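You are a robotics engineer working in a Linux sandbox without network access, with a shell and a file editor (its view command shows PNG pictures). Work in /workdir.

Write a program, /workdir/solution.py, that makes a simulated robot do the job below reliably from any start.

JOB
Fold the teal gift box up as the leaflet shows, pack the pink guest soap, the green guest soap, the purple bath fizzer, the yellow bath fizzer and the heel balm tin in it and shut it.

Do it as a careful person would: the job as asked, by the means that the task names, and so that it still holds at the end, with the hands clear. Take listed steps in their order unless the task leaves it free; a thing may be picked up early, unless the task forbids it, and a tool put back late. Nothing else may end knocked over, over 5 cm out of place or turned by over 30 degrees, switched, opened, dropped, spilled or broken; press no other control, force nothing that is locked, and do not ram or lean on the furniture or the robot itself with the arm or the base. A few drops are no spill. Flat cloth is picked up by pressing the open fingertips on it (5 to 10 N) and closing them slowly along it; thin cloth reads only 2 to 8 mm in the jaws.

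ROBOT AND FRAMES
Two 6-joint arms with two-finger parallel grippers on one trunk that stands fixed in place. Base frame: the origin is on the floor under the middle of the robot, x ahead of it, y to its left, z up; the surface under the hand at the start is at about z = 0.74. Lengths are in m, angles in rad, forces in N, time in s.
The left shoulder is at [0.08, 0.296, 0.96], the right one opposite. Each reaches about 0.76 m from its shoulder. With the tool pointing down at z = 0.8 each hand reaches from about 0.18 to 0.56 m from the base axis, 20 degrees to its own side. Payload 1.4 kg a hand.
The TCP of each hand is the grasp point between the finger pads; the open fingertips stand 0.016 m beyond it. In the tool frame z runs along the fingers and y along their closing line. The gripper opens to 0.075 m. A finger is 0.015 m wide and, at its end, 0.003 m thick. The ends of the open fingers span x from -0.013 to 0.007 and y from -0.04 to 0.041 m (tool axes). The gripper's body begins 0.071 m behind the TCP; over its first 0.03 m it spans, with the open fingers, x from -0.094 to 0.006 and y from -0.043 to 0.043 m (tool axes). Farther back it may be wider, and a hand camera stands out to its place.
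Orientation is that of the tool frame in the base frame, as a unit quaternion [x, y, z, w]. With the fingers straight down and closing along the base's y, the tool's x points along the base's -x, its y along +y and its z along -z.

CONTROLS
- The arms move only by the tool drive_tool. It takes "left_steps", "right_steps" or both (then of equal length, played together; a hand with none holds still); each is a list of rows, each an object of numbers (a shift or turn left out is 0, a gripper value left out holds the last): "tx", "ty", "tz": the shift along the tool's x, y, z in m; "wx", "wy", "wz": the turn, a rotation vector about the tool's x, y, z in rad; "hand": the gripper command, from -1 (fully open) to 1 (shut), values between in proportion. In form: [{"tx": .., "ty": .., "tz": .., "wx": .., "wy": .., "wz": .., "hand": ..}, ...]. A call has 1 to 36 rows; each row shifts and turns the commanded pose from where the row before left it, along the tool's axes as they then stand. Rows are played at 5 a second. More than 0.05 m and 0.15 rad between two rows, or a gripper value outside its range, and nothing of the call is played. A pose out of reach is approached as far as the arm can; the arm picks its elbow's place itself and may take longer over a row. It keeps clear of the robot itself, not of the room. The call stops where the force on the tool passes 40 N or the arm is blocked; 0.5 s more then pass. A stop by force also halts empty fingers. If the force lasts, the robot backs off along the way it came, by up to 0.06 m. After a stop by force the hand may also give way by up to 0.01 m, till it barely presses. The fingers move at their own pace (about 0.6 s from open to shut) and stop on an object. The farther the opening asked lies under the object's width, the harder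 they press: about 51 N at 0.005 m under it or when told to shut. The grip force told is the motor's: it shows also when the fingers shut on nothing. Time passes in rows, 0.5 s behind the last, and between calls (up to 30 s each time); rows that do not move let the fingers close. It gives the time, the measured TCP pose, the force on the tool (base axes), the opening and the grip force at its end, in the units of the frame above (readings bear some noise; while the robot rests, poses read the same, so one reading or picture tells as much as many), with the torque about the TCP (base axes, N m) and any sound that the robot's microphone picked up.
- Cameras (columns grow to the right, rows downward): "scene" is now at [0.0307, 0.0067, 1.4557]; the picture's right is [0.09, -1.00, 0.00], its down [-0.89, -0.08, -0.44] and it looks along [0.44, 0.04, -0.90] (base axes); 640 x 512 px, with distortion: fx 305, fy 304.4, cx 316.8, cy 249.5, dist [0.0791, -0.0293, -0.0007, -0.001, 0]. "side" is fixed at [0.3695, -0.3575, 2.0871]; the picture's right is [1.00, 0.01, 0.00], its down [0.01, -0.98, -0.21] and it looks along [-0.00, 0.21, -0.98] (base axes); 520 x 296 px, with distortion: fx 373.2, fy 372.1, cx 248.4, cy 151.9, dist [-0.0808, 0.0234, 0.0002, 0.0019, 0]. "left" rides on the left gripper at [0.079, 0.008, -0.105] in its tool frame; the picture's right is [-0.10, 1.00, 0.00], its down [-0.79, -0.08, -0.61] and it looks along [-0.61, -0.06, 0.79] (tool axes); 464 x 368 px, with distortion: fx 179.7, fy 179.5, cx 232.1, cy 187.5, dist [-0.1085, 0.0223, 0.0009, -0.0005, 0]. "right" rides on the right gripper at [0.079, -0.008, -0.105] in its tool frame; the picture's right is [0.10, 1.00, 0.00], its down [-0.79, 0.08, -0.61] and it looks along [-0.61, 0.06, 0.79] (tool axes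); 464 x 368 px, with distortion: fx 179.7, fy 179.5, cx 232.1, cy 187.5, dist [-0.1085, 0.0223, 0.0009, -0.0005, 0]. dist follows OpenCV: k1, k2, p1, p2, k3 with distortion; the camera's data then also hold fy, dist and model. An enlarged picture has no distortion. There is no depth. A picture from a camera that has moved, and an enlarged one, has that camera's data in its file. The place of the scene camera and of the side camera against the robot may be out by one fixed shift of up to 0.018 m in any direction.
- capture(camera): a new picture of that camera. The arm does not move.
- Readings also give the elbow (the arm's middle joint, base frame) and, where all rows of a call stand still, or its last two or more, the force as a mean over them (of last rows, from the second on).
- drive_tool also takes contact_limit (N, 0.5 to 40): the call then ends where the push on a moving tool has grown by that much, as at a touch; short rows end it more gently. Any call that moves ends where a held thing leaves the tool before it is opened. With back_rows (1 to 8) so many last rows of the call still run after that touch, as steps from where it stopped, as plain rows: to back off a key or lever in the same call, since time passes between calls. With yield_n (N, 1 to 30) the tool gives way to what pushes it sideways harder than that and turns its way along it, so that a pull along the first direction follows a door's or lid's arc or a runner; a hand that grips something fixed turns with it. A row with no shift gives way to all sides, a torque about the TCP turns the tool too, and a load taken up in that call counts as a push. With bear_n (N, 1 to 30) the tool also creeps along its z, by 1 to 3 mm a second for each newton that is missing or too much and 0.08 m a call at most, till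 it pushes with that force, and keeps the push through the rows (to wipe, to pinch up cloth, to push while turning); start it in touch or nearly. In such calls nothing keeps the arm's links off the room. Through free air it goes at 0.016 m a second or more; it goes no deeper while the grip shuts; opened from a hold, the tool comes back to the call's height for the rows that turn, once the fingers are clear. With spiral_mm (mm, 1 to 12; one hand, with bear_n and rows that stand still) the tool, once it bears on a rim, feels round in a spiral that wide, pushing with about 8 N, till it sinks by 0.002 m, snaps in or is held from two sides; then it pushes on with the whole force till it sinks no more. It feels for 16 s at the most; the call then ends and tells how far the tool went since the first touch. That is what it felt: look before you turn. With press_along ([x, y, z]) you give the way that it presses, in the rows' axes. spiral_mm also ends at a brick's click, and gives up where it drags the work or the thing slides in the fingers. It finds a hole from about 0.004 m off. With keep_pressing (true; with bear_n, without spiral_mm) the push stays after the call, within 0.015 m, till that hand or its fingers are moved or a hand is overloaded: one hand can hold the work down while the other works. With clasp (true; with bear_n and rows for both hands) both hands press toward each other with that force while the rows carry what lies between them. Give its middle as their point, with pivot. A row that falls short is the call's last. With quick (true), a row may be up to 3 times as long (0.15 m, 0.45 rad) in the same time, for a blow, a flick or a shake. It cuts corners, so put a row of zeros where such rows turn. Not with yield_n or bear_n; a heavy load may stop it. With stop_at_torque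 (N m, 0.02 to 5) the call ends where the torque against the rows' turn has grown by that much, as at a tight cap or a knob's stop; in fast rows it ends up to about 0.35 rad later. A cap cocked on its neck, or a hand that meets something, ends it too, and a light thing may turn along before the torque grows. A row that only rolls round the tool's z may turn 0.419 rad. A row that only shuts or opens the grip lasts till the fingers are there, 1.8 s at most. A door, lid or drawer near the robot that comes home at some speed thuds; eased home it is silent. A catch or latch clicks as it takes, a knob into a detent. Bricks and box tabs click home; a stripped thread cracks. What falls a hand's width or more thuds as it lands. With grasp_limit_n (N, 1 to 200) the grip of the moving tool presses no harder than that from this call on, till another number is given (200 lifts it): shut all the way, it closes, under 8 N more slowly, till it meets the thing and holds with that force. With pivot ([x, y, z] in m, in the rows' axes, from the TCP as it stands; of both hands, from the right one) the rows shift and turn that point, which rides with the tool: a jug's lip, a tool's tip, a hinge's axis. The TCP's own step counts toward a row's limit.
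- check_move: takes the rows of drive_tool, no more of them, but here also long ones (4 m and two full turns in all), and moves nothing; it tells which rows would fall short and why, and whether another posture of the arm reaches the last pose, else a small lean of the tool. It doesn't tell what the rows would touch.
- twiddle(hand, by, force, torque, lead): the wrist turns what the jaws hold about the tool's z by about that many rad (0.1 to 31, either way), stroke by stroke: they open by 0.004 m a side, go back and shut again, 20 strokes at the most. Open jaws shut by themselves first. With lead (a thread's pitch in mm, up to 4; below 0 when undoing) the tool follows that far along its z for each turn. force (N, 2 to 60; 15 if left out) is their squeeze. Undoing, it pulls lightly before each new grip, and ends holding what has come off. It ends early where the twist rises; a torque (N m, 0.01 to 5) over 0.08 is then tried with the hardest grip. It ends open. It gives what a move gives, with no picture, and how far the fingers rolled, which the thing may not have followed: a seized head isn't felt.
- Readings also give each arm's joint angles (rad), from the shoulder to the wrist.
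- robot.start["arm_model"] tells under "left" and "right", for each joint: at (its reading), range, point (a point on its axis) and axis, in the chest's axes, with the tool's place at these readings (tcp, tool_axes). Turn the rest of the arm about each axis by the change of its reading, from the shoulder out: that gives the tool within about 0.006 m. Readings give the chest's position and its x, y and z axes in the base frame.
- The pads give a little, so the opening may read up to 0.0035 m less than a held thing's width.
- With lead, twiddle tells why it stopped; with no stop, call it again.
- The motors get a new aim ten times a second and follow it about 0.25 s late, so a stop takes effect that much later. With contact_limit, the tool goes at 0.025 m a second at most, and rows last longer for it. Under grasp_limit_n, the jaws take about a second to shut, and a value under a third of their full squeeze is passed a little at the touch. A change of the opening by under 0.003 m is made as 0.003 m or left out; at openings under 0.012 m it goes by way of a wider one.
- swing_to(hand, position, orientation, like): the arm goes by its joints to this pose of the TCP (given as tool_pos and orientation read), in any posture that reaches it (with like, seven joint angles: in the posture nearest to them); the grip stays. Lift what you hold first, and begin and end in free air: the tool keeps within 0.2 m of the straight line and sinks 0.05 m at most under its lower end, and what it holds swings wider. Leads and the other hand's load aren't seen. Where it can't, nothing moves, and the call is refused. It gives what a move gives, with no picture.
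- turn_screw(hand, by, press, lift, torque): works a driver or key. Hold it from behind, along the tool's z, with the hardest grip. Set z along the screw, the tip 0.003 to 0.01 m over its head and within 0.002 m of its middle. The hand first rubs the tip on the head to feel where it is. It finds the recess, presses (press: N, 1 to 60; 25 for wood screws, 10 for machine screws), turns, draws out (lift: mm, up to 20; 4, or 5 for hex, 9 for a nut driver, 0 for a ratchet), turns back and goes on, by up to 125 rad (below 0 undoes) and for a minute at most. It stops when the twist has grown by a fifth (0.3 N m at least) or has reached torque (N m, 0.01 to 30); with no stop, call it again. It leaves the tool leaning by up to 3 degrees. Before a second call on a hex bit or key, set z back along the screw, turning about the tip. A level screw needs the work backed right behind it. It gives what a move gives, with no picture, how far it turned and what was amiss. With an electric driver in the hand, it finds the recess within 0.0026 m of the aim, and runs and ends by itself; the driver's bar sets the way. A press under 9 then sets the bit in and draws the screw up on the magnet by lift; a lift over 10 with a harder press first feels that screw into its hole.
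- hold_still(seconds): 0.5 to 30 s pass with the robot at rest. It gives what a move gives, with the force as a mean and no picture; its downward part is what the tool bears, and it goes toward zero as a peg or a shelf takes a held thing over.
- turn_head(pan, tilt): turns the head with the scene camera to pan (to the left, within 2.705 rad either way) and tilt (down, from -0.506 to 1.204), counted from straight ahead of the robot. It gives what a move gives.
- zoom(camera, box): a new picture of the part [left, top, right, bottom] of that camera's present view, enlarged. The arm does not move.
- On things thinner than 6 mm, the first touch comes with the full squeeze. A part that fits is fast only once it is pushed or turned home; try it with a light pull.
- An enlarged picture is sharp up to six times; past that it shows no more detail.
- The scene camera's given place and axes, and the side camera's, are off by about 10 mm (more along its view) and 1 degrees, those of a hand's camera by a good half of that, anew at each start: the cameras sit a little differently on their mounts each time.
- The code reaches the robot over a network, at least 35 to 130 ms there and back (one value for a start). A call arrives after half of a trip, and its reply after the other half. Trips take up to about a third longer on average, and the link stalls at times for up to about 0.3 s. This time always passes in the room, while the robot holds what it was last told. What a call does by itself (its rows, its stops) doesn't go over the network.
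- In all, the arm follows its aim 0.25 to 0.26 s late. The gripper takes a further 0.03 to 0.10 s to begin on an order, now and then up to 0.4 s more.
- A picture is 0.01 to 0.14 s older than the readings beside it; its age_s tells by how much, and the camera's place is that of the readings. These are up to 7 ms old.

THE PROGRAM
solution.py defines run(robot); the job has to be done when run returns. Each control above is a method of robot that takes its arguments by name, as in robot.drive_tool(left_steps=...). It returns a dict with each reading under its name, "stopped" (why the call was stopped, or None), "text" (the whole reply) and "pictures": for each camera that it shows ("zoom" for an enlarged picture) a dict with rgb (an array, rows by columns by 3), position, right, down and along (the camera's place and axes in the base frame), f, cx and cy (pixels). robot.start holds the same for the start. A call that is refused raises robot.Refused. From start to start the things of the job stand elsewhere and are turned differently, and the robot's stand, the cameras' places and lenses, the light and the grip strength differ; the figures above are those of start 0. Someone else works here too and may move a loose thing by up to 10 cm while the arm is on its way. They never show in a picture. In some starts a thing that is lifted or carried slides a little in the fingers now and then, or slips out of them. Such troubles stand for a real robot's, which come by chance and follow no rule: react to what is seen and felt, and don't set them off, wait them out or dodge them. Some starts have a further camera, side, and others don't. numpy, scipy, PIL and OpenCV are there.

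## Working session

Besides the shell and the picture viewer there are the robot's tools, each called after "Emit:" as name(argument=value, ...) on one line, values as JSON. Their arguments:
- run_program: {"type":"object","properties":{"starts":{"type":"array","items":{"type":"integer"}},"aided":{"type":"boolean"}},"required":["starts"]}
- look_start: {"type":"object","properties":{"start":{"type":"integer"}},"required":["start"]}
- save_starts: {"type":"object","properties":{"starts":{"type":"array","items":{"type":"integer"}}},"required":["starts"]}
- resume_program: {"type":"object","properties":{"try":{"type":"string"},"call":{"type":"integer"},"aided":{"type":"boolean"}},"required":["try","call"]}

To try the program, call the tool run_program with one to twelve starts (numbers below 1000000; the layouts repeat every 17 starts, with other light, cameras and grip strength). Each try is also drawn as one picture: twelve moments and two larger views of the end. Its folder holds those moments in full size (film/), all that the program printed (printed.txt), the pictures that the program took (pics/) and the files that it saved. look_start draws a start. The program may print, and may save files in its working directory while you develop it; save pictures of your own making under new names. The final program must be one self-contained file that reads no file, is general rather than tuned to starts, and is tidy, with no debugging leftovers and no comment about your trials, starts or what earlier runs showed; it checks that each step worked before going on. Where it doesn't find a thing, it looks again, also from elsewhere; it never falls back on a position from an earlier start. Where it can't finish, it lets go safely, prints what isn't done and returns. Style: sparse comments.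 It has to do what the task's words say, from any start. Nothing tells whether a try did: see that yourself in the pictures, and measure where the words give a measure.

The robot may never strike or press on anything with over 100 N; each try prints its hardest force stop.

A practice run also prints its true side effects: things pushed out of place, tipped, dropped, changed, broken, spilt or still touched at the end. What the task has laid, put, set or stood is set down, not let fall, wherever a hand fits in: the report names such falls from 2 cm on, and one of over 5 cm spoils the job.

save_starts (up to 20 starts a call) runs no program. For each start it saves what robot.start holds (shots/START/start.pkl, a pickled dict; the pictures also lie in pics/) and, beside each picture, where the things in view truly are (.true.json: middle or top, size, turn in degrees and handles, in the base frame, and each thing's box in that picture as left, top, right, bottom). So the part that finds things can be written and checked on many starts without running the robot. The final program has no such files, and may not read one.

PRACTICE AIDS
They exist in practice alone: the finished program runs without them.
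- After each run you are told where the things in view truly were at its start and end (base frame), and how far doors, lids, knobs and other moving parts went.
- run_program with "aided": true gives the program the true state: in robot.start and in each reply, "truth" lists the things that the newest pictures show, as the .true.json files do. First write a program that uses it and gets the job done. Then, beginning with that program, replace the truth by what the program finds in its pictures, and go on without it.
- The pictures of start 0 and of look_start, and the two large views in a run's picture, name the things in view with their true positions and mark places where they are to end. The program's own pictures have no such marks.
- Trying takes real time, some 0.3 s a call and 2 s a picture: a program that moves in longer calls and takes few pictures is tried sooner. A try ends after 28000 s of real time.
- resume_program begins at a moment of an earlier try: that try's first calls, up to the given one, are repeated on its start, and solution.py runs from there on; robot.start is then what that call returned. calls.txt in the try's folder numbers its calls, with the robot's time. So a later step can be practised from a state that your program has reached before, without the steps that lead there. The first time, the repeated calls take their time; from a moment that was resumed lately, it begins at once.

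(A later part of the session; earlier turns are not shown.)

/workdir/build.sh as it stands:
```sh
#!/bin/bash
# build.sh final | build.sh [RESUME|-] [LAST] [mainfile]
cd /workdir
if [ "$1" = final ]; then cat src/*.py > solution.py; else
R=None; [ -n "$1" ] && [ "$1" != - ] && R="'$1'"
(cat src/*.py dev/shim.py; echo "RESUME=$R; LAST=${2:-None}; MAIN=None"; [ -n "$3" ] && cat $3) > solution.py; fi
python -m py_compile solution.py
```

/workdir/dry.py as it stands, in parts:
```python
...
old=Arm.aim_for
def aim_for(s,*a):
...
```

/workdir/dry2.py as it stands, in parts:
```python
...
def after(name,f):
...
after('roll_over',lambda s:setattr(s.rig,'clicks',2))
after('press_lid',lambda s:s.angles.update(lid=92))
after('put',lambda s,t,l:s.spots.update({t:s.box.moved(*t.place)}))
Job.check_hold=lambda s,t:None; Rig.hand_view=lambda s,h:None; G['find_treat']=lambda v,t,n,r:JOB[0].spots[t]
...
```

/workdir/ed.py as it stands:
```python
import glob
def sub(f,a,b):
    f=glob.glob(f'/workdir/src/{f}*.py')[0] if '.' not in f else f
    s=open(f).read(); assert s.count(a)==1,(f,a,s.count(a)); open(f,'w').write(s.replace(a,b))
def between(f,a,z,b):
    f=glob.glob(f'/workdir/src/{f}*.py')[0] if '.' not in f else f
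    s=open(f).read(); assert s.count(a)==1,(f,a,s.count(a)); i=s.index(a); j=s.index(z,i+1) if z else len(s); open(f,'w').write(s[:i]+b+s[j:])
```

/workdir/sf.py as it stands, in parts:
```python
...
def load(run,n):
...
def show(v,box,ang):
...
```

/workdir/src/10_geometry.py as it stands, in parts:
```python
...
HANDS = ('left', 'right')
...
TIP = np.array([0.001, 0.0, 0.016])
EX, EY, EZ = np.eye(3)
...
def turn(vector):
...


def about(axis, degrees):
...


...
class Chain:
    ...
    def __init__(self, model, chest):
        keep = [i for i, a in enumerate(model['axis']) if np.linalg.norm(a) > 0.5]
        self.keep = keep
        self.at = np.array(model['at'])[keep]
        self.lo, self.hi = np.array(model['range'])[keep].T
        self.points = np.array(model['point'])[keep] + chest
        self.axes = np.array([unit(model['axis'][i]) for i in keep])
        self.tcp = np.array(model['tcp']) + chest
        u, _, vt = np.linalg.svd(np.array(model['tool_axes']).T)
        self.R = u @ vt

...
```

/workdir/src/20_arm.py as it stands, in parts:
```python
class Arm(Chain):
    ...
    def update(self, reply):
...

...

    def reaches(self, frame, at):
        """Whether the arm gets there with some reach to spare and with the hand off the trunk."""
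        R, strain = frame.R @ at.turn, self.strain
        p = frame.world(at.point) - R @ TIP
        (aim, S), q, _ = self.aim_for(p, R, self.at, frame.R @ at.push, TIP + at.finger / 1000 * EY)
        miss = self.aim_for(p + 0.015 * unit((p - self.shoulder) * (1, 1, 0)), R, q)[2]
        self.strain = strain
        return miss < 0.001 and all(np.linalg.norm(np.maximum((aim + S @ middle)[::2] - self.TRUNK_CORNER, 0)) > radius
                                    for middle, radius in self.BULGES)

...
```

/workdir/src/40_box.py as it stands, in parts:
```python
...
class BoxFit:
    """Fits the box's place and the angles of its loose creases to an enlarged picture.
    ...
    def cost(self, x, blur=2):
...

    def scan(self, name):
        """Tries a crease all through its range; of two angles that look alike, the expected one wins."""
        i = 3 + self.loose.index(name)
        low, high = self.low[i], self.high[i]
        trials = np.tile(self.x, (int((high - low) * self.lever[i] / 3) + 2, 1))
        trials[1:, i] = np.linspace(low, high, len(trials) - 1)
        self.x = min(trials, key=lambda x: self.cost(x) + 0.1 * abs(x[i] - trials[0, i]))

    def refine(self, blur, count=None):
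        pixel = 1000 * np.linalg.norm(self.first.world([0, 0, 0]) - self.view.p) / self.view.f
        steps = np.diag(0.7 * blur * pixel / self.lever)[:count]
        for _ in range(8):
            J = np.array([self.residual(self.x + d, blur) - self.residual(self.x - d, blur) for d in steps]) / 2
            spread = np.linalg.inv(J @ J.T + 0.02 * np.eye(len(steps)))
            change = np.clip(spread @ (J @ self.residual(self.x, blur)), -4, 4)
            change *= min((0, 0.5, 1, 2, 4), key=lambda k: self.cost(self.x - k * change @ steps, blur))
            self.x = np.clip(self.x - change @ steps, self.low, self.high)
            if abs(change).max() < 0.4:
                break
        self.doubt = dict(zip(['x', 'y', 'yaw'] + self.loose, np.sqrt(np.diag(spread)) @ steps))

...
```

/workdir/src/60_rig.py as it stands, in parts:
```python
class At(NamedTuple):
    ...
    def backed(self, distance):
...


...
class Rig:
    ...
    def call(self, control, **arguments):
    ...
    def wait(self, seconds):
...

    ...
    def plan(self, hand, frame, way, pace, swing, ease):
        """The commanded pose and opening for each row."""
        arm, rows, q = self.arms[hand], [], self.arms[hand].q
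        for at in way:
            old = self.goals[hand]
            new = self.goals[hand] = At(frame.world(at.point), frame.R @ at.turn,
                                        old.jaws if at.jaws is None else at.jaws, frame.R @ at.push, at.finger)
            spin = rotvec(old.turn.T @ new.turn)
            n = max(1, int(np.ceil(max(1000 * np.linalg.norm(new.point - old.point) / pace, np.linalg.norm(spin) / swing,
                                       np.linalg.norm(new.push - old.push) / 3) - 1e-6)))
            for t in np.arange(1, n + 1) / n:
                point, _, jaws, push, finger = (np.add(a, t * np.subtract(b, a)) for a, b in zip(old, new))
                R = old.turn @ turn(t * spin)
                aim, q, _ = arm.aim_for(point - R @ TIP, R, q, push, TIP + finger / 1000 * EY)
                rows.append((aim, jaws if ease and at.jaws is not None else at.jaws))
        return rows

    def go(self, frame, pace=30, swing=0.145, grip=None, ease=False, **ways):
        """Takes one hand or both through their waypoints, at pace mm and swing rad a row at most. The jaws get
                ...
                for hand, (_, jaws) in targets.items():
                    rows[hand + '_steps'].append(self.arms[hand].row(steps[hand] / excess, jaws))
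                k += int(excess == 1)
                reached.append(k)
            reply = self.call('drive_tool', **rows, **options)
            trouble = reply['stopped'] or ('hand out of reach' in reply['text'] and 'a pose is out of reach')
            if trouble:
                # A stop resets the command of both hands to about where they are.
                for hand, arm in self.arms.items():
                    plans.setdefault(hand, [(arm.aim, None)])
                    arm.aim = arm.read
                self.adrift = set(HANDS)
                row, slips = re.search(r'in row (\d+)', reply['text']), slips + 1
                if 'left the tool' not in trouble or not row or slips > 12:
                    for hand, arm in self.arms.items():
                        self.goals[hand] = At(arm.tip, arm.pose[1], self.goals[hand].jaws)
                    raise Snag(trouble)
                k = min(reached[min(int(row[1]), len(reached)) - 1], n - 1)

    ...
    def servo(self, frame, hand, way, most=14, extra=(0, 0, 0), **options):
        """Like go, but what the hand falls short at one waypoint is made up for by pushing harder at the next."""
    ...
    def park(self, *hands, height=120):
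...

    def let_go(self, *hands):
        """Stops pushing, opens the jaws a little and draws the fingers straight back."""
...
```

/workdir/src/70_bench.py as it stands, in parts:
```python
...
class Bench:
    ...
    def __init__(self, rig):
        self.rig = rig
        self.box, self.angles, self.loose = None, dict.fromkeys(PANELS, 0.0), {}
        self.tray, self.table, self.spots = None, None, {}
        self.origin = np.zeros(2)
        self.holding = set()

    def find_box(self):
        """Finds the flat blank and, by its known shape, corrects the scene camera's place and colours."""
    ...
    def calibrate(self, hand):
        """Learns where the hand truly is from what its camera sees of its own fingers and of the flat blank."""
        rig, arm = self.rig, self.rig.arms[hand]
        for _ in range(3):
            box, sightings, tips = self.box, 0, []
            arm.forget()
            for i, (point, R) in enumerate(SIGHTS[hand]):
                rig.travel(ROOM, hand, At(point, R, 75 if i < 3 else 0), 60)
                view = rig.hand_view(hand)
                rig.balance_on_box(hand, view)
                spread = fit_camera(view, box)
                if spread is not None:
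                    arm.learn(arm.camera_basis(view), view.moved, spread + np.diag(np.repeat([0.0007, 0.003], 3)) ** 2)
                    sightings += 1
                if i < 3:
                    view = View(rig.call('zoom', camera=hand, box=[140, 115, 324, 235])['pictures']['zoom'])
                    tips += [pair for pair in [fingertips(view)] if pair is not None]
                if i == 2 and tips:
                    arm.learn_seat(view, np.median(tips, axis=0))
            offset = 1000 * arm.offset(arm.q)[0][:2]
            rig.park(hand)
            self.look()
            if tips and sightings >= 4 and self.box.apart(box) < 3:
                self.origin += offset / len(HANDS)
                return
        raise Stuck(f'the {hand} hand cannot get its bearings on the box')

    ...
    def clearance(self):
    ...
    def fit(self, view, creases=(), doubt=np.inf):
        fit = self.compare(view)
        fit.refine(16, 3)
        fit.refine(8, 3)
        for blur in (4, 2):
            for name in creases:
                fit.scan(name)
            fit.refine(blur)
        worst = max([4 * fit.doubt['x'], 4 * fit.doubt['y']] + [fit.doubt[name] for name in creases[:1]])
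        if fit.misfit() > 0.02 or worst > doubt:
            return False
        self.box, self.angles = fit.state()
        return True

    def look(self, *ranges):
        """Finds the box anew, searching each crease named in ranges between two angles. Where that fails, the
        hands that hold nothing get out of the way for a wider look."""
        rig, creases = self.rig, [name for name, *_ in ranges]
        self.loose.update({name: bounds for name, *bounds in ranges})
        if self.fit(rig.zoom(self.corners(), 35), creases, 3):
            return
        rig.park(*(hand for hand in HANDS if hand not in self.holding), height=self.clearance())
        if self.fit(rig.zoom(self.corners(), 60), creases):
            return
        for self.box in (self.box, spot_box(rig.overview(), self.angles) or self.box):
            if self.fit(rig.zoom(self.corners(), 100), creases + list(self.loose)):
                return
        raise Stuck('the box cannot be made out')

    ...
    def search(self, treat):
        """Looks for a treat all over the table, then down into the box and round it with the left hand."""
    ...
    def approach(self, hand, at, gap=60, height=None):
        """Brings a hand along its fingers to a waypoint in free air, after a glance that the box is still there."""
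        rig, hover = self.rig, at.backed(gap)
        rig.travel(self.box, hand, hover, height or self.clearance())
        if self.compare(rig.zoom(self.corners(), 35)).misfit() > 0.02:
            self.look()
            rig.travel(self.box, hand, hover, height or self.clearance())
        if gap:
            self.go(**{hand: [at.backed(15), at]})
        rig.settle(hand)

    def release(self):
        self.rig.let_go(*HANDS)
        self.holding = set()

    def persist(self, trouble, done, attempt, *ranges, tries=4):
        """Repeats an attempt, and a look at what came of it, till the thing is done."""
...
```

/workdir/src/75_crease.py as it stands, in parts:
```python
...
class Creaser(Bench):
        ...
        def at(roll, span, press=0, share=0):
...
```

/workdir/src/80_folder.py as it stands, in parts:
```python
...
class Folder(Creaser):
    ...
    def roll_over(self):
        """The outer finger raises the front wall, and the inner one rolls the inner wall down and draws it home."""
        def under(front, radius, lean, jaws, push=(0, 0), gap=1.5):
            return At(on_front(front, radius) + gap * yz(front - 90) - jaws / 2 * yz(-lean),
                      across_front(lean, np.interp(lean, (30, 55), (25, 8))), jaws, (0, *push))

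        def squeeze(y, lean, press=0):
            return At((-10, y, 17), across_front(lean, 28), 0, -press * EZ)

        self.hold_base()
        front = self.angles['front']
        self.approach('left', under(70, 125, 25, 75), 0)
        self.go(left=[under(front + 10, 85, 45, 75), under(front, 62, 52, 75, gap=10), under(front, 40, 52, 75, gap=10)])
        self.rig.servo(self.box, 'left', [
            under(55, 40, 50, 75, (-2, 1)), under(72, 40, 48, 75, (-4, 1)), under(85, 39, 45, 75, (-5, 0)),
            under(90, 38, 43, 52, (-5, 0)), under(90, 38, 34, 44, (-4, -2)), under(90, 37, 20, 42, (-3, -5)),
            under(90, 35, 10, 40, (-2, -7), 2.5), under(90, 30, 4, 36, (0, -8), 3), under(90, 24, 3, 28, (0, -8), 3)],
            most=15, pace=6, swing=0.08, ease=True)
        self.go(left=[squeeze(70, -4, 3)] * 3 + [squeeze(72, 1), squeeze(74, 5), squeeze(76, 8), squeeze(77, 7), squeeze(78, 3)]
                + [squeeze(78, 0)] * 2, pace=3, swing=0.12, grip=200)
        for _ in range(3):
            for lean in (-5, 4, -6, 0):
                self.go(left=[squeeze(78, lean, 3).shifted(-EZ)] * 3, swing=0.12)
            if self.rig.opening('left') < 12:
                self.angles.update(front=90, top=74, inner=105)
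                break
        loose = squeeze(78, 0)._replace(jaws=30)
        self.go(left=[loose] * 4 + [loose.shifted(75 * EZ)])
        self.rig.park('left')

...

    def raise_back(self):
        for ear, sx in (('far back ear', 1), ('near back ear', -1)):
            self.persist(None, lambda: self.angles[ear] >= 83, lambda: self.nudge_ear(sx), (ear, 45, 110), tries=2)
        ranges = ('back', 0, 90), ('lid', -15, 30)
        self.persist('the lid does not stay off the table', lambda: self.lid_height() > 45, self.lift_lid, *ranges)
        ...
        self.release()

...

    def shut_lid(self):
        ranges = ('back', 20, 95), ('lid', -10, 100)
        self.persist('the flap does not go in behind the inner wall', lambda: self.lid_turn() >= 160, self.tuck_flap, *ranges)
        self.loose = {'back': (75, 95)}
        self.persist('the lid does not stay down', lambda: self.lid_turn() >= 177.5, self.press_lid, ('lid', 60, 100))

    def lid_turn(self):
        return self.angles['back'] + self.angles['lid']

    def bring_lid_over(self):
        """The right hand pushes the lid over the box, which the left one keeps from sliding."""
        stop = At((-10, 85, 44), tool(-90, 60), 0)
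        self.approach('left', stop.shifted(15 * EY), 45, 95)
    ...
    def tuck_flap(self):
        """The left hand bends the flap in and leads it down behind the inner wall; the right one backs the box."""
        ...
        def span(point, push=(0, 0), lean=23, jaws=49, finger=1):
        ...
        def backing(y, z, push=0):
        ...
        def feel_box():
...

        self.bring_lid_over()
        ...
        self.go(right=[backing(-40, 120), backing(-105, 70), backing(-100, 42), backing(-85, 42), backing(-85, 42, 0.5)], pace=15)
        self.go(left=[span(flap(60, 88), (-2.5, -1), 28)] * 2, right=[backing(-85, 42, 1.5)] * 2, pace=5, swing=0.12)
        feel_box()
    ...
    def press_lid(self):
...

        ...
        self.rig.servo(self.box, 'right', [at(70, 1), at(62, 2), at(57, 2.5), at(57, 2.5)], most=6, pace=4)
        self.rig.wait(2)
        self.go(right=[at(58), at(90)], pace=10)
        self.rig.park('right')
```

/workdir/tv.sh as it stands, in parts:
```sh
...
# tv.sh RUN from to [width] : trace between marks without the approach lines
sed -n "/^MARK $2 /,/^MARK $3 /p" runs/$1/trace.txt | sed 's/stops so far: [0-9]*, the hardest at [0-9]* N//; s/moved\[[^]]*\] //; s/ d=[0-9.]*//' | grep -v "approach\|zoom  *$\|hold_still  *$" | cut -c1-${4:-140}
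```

```bash
cd /workdir; cat > rp.py <<'E'
# rp.py RUN call... : the reply's text beyond the readings
import pickle,sys,glob
L=pickle.load(open(glob.glob(f'/workdir/runs/{sys.argv[1]}/log.pkl')[0],'rb'))
for e in L:
    if e['n'] in map(int,sys.argv[2:]):
        print(e['n'],e['name'],{k:len(v) if isinstance(v,list) else v for k,v in e['kw'].items()},' | '.join(l for l in e['r']['text'].split('\n') if not l.startswith(('t:','left_','right_','chest','head pan','left joints allow','right joints allow','stops so')))[:520])
E
python rp.py 091_start6 451 467 480; grep "^#4\(51\|67\|80\) " runs/091_start6/trace.txt | cut -c1-110; for s in 6 9 12 13 16 20; do echo -- $s; grep -i "reach\|stopped\|leant\|heard\|thud" runs/091_start$s/trace.txt | grep -v click | sed 's/e=[^ ]* F=[^ ]* //' | cut -c1-190 | head -8; done
```

```text
451 drive_tool {'right_steps': 14, 'grasp_limit_n': 200} right hand out of reach, approached as far as the arm can: row 1 (row 1: joint 4 at its end (1 is at the shoulder); short by 0.01 m and 0.0 rad)
467 drive_tool {'right_steps': 22} right hand out of reach, approached as far as the arm can: row 21 (row 21: joint 4 at its end (1 is at the shoulder); short by 0.01 m and 0.035 rad)
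480 drive_tool {'right_steps': 18} right hand out of reach, approached as far as the arm can: row 15 (row 15: joint 4 at its end (1 is at the shoulder); short by 0.006 m and 0.017 rad)
#451 approach  r 92,-24,85 e=117,309,1 F=1,-1,-0 w=62.4/0  right hand out of reach, approached as far as the a
#467 lift_lid  r -25,-170,208 e=0,-23,-7 F=-0,-4,0 w=2.6/24 lid=14 flap=47 right hand out of reach, approached
#480 lift_lid  r -25,-186,198 e=-0,-39,-17 F=-6,-4,-2 w=2.6/23 lid=10 flap=48 right hand out of reach, approac
-- 6
#307 bend_over  r 73,-221,31 w=2.9/12 [372,-181,-3 t0] fw=140 stopped in row 6 (right hand): the arm was blocked; the commanded pose is now the measured one
#438 slide  r 90,-23,42 w=30.4/0 [415,-70,0 t0]  right hand out of reach, approached as far as the arm can: row 13 (row 13: joint 4 at its end (1 is at the shoulder); short by 0.011 m and 0.
#439 release  r 96,-21,70 w=46.3/0 [395,-76,-2 t0]  right hand out of reach, approached as far as the arm can: row 7 (row 7: joint 4 at its end (1 is at the shoulder); short by 0.011 m and 0
#442 approach  l -32,86,113 w=30.4/0  left hand out of reach, approached as far as the arm can: row 14 (row 14: the arm would meet the other arm; short by 0.007 m and 0.017 rad)
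#443 release  l -32,86,112 w=46.3/0  left hand out of reach, approached as far as the arm can: row 5 (row 5: the arm would meet the other arm; short by 0.01 m and 0.0 rad)
#444 release  r 88,-27,69 w=62.4/0  right hand out of reach, approached as far as the arm can: row 6 (row 6: joint 4 at its end (1 is at the shoulder); short by 0.01 m and 0.0 rad)
#451 approach  r 92,-24,85 w=62.4/0  right hand out of reach, approached as far as the arm can: row 1 (row 1: joint 4 at its end (1 is at the shoulder); short by 0.01 m and 0.0 rad)
#453 release  r 88,-27,83 w=74.9/0  right hand out of reach, approached as far as the arm can: row 5 (row 5: joint 4 at its end (1 is at the shoulder); short by 0.008 m and 0.0 rad)
-- 9
#247 roll_over  l -12,118,36 w=75.0/0 [389,-186,-2 t0]  stopped in row 6 (left hand): the force on the tool passed its limit at 40 N (the readings are from after the stop); the commanded pos
#274 roll_over  l -16,80,12 w=8.6/55 [391,-189,-1 t0]  stopped in row 2 (left hand): the force on the tool passed its limit at 40 N (the readings are from after the stop); the commanded pose
#281 approach  r -12,-8,106 w=0.0/42  right hand out of reach, approached as far as the arm can: row 6 (row 6: the arm would meet the other arm; short by 0.005 m and 0.052 rad)
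#282 release  l -40,93,124 w=56.5/0  left hand out of reach, approached as far as the arm can: row 5 (row 5: the arm would meet the other arm; short by 0.009 m and 0.0 rad) | the right forea
#285 approach  r 36,43,116 w=0.0/42  right hand out of reach, approached as far as the arm can: row 6 (row 6: the arm would meet the other arm; short by 0.012 m and 0.087 rad)
#286 release  l -38,94,132 w=72.7/0  left hand out of reach, approached as far as the arm can: row 5 (row 5: the arm would meet the other arm; short by 0.009 m and 0.0 rad) | the right forea
#287 release  r 34,51,161 w=16.0/0  the left forearm leant on something, up to 5 N
#289 approach  r 25,53,152 w=0.0/42  right hand out of reach, approached as far as the arm can: row 3 (row 3: the arm would meet the other arm; short by 0.012 m and 0.017 rad) | the right fo
-- 12
#407 slide  r 98,-18,83 w=30.3/0 [396,-84,-1 t0]  right hand out of reach, approached as far as the arm can: row 16 (row 16: joint 4 at its end (1 is at the shoulder); short by 0.011 m and 0
#408 release  r 95,-20,86 w=46.4/0  right hand out of reach, approached as far as the arm can: row 6 (row 6: joint 4 at its end (1 is at the shoulder); short by 0.011 m and 0.0 rad)
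#557 approach  r 3,-286,165 w=0.0/42  right hand out of reach, approached as far as the arm can: row 3 (row 3: joint 4 at its end (1 is at the shoulder); short by 0.02 m and 0.0 rad)
#559 release  r 3,-286,166 w=16.1/0  right hand out of reach, approached as far as the arm can: row 5 (row 5: joint 4 at its end (1 is at the shoulder); short by 0.009 m and 0.0 rad)
#567 approach  r 1,-282,169 w=16.1/0  right hand out of reach, approached as far as the arm can: row 1 (row 1: joint 4 at its end (1 is at the shoulder); short by 0.024 m and 0.0 rad)
#569 release  r 1,-283,171 w=31.9/0  right hand out of reach, approached as far as the arm can: row 5 (row 5: joint 4 at its end (1 is at the shoulder); short by 0.008 m and 0.0 rad)
#577 approach  r -1,-278,173 w=31.9/0  right hand out of reach, approached as far as the arm can: row 1 (row 1: joint 4 at its end (1 is at the shoulder); short by 0.022 m and 0.0 rad)
#579 release  r -3,-281,174 w=48.0/0  right hand out of reach, approached as far as the arm can: row 5 (row 5: joint 4 at its end (1 is at the shoulder); short by 0.007 m and 0.0 rad)
-- 13
-- 16
-- 20
```

```bash
cd /workdir; for s in 091_start6 091_start12 091_start13 091_start16 091_start20 090_start1 090_start3; do echo -- $s; grep " roll_over " runs/$s/trace.txt | sed 's/stops so far.*//' | grep -B2 -A4 -m1 "/5[0-9] \|/4[0-9] " | awk '{printf "%s %s %s %s| ", $4,$7,$8,$9} END{print ""}' | cut -c1-260; done; cat > a_.py <<'E'
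from sf import *
for run,n in (('091_start13',565),('091_start13',565)):
    v,box,ang,*_=load(run,n)
    for flap in (68,88):
        f=BoxFit(v,box,{**ang,'flap':flap},{'lid':(0,100)})
        print(flap,[round(f.cost(np.array([0,0,0,a]))) for a in range(76,98,2)])
    break
a=show(v,box,{**ang,'flap':90,'lid':83}); b=show(v,box,{**ang,'flap':90,'lid':93})
cv2.imwrite('/tmp/sf.png',cv2.resize(np.hstack([a,b[:,640:]])[...,::-1],None,fx=.7,fy=.7))
E
python a_.py
```

```text
-- 091_start6
-10,66,52 w=37.2/6 inner=67 ffe=100| -10,70,11 w=28.3/1 front=89 inner=63| -11,84,10 w=8.3/57 [372,-187,-1 t0]| -11,83,15 w=9.1/57 [372,-187,-1 t2]| -10,84,10 w=8.8/57 [372,-187,-1 t0]| -10,83,17 w=9.1/57 [373,-187,-1 t2]| -11,83,11 w=8.3/57 [373,-187,-1 t0]| 
-- 091_start12
-9,67,18 w=34.2/1 inner=52 ffe=92| -9,71,16 w=26.6/8 inner=61 | -9,81,14 w=8.5/54 inner=105 ffe=90| -9,80,16 w=9.2/55 [384,-187,-4 t1]| -7,81,14 w=8.9/55 [384,-187,-4 t0]| -9,80,17 w=9.2/55 [385,-187,-4 t1]| -9,80,14 w=8.5/54 [385,-187,-4 t0]| 
-- 091_start13
-11,65,20 w=36.0/1 ffe=92 nfe=92| -11,69,19 w=26.4/2 inner=59 | -10,80,18 w=8.4/52 inner=108 ffe=90| -11,78,20 w=9.2/54 inner=106 top=74| -9,79,18 w=8.8/54 inner=108 top=72| -11,78,20 w=9.4/54 [374,-193,-6 t1]| -10,79,19 w=8.4/52 [374,-193,-6 t0]| 
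-- 091_start16
-12,66,22 w=36.0/1 inner=47 ffe=92| -13,70,18 w=28.8/1 inner=58 | -12,81,18 w=8.4/50 inner=108 ffe=90| -13,79,19 w=9.3/51 inner=105 top=75| -11,80,18 w=9.0/51 inner=108 top=72| -13,79,20 w=9.6/51 inner=104 top=77| -12,80,18 w=8.4/49 inner=106 top=74| 
-- 091_start20
-12,64,10 w=36.4/1 inner=50 ffe=92| -13,68,9 w=28.6/8 front=89 inner=60| -14,83,9 w=8.4/56 [376,-191,-5 t0]| -15,81,13 w=9.0/56 [377,-191,-5 t1]| -13,82,10 w=8.8/56 [377,-191,-5 t0]| -15,81,14 w=9.0/56 [377,-191,-5 t1]| -14,81,10 w=8.4/56 [377,-191,-5 t0]| 
-- 090_start1
-10,65,11 w=36.7/2 front=88 inner=59| -8,69,10 w=27.4/4 [366,-217,-3 t0]| -10,69,9 w=27.2/3 r 4,-51,5| -12,80,9 w=8.4/53 [363,-214,-3 t0]| -12,80,14 w=9.0/54 [363,-215,-3 t2]| -11,81,10 w=8.7/54 [363,-215,-3 t0]| -12,80,15 w=9.0/54 [363,-215,-3 t2]| 
-- 090_start3
-7,70,29 w=27.1/3 inner=54 stopped| -9,69,27 w=27.1/3 r -1,-49,5| -8,80,25 w=8.6/44 inner=104 top=76| -9,79,26 w=9.2/48 inner=101 top=79| -7,80,26 w=9.2/46 inner=104 top=76| -9,79,26 w=9.9/49 inner=100 top=80| -8,79,26 w=8.6/44  | 
68 [1867, 1744, 1595, 1441, 1344, 1330, 1324, 1349, 1232, 1174, 1177]
88 [934, 847, 762, 697, 731, 828, 965, 1130, 1177, 1177, 1177]
misfit 4.183400267737617e-05
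misfit 0.01108885008088968
```

View /tmp/sf.png

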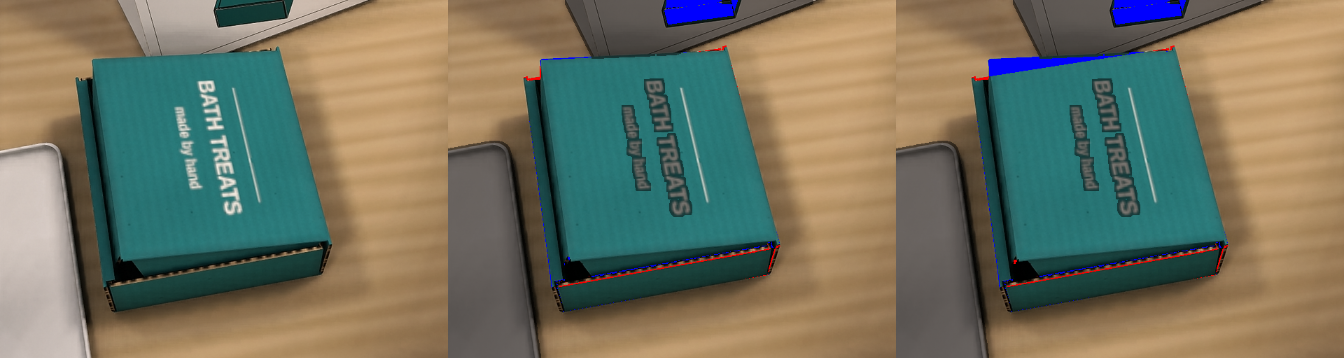

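```bash
cd /workdir; cat > e_.py <<'E'
from ed import *
# A: lean outward where the wrist is at its end
sub('10','''        self.lo, self.hi = np.array(model['range'])[keep].T
''','''        self.lo, self.hi = (np.array(model['range'])[keep] + (0.01, -0.01)).T
''')
sub('20','''    def reaches(self, frame, at):''','''    def aim_tip(self, point, R, q, push, finger):
        """The command for the fingertips, and its joint angles. Where the wrist cannot bend so far, they lean outward."""
        for lean in (*range(0, 32, 2), 0):
            S = about(np.cross(point - self.shoulder, EZ), lean) @ R
            aim, there, miss = self.aim_for(point - S @ TIP, S, q, push, TIP + finger / 1000 * EY)
            if miss < 0.001:
                break
        return aim, there

    def reaches(self, frame, at):''')
sub('60','''                R = old.turn @ turn(t * spin)
                aim, q, _ = arm.aim_for(point - R @ TIP, R, q, push, TIP + finger / 1000 * EY)
''','''                aim, q = arm.aim_tip(point, old.turn @ turn(t * spin), q, push, finger)
''')
# B: go on after a small shortfall
between('60','''                row, slips = re.search''','''                    for hand, arm in self.arms.items():
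                        self.goals''','''                row, slips = re.search(r'row (\\d+)', reply['text']), slips + 1
                harmless = 'left the tool' in trouble or re.search(r'at its end.*short by 0\\.0[01]', reply['text'])
                if not harmless or not row or slips > 12:
''')
# C, D
sub('70','''        rig, hover = self.rig, at.backed(gap)
''','''        rig, hover = self.rig, at.backed(gap)
        rig.park(*set(HANDS) - self.holding - {hand}, height=max(self.clearance(), 95) if hand == 'left' else 95)
''')
sub('70','''        self.rig.let_go(*HANDS)
''','''        self.rig.let_go(*sorted(HANDS, key=lambda hand: hand in self.holding))
''')
# E
sub('80','''        front = self.angles['front']
        self.approach('left', under(70''','''        front = np.clip(self.angles['front'], 17, 70)
        self.approach('left', under(70''')
sub('80','''under(front, 62, 52, 75, gap=10), under(front, 40, 52, 75, gap=10)])''','''under(front, 62, 52, 75, gap=10)])
        self.go(left=[under(front, 40, 52, 75, gap=min(front - 11, 10))], pace=10)''')
sub('80','''under(90, 24, 3, 28, (0, -8), 3)],
''','''under(90, 24, 3, 28, (0, -7), 3),
            under(90, 19, 2, 27, (0, -5), 3)],
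''')
sub('80','''[squeeze(70, -4, 3)] * 3''','''[squeeze(70, -4, 1.5)] * 3''')
sub('80','''        for _ in range(3):
            for lean in (-5''','''        self.angles.update(front=90, top=74, inner=105)
        for _ in range(3):
            for lean in (-5''')
sub('80','''                self.angles.update(front=90, top=74, inner=105)
                break
''','''                break
        else:
            self.angles.update(front=50, top=52, inner=60)
''')
# G
between('40','''    def scan(self, name):''','''    def refine''','''    def scan(self, names, step):
        """Tries creases all through their ranges; of angles that look alike, the expected ones win."""
        axes = [3 + self.loose.index(name) for name in names]
        grids = [np.linspace(self.low[i], self.high[i], int((self.high[i] - self.low[i]) * self.lever[i] / step) + 2) for i in axes]
        angles = np.reshape(np.meshgrid(*grids), (len(axes), -1)).T
        trials = np.tile(self.x, (len(angles) + 1, 1))
        trials[1:, axes] = angles
        self.x = min(trials, key=lambda x: self.cost(x) + 0.1 * abs(x - trials[0]).sum())

''')
sub('70','''        for blur in (4, 2):
            for name in creases:
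                fit.scan(name)
''','''        if len(creases) > 1:
            fit.scan(creases[:2], 15)
        for blur in (4, 2):
            for name in creases:
                fit.scan([name], 3)
''')
sub('70','''creases + list(self.loose)''','''creases + [name for name in self.loose if name not in creases]''')
sub('80','''    def raise_back(self):
''','''    def raise_back(self):
        self.loose.update({'far wing': (80, 110), 'near wing': (80, 110), 'flap': (45, 95)})
''')
# F, H
between('80','''    def shut_lid(self):''','''    def lid_turn''','''    def shut_lid(self):
        pressed = []

        def attempt():
            tucked = self.lid_turn() >= 160
            self.press_lid() if tucked else self.tuck_flap()
            pressed[:] = [tucked]

        self.persist('the lid does not stay shut', lambda: any(pressed) and self.lid_turn() >= 177.5, attempt,
                     ('back', 20, 92), ('lid', -10, 96), ('flap', 45, 95), tries=7)

''')
between('80','''        self.go(left=[span(flap(60, 88)''','''        self.holding = set()

    def press_lid''','''        self.go(left=[span(flap(60, 88), (-2, -1), 28)] * 2, right=[backing(-85, 42, 1.5)] * 2, pace=5, swing=0.12)
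        feel_box()
        self.go(left=[span((-10, 66, 93), (-2.5, -1))], right=[backing(-85, 42, 2.5)] * 2, pace=5)
        feel_box()
        rig.servo(self.box, 'left', [span((-10, 66, z), (-2.5, -2)) for z in (86, 76, 66, 56)], pace=5)
        self.angles.update(back=87, lid=92, flap=88)
        self.go(left=[span((-10, 72, 56), (-1, -2), 12, 53), span((-10, 76, 57), (0, -2), 0, 56)], pace=4, swing=0.05, ease=True)
        self.go(left=[span((-10, 20, 54), (0, -4), -3, 56, -1)] * 2, right=[backing(-87, 42)] * 2, swing=0.05)
        rig.wait(4)
        self.go(left=[span(point, (0, 0), lean, 56, -1) for point, lean in (((-10, 22, 72), 0), ((-10, 60, 120), 12), ((-10, 220, 150), 12))],
                right=[backing(-100, 44), backing(-280, 100)], pace=15)
''')
sub('80','''        self.rig.wait(2)
        self.go(right=[at(58)''','''        self.rig.wait(2)
        self.angles.update(back=87, lid=93, flap=88)
        self.go(right=[at(58)''')
sub('dry2.py',"after('press_lid',lambda s:s.angles.update(lid=92))\n","")
E
python e_.py; ./build.sh; python dry2.py 6 3 2>&1 | tail -30 | cut -c1-400; grep -n "CHECK" dry.py | head -3
```

```text
lift:ns48>30 bend_over:ns45>21 bend_over:nw45>37 6 492,179,0 711s 
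lift:fs55>47 wedge:fs55>53 bend_over:fs45>35 bend_over:ns45>39 bend_over:nw45>37 3 380,130,6 730s 
29:G['CHECK']=check
```

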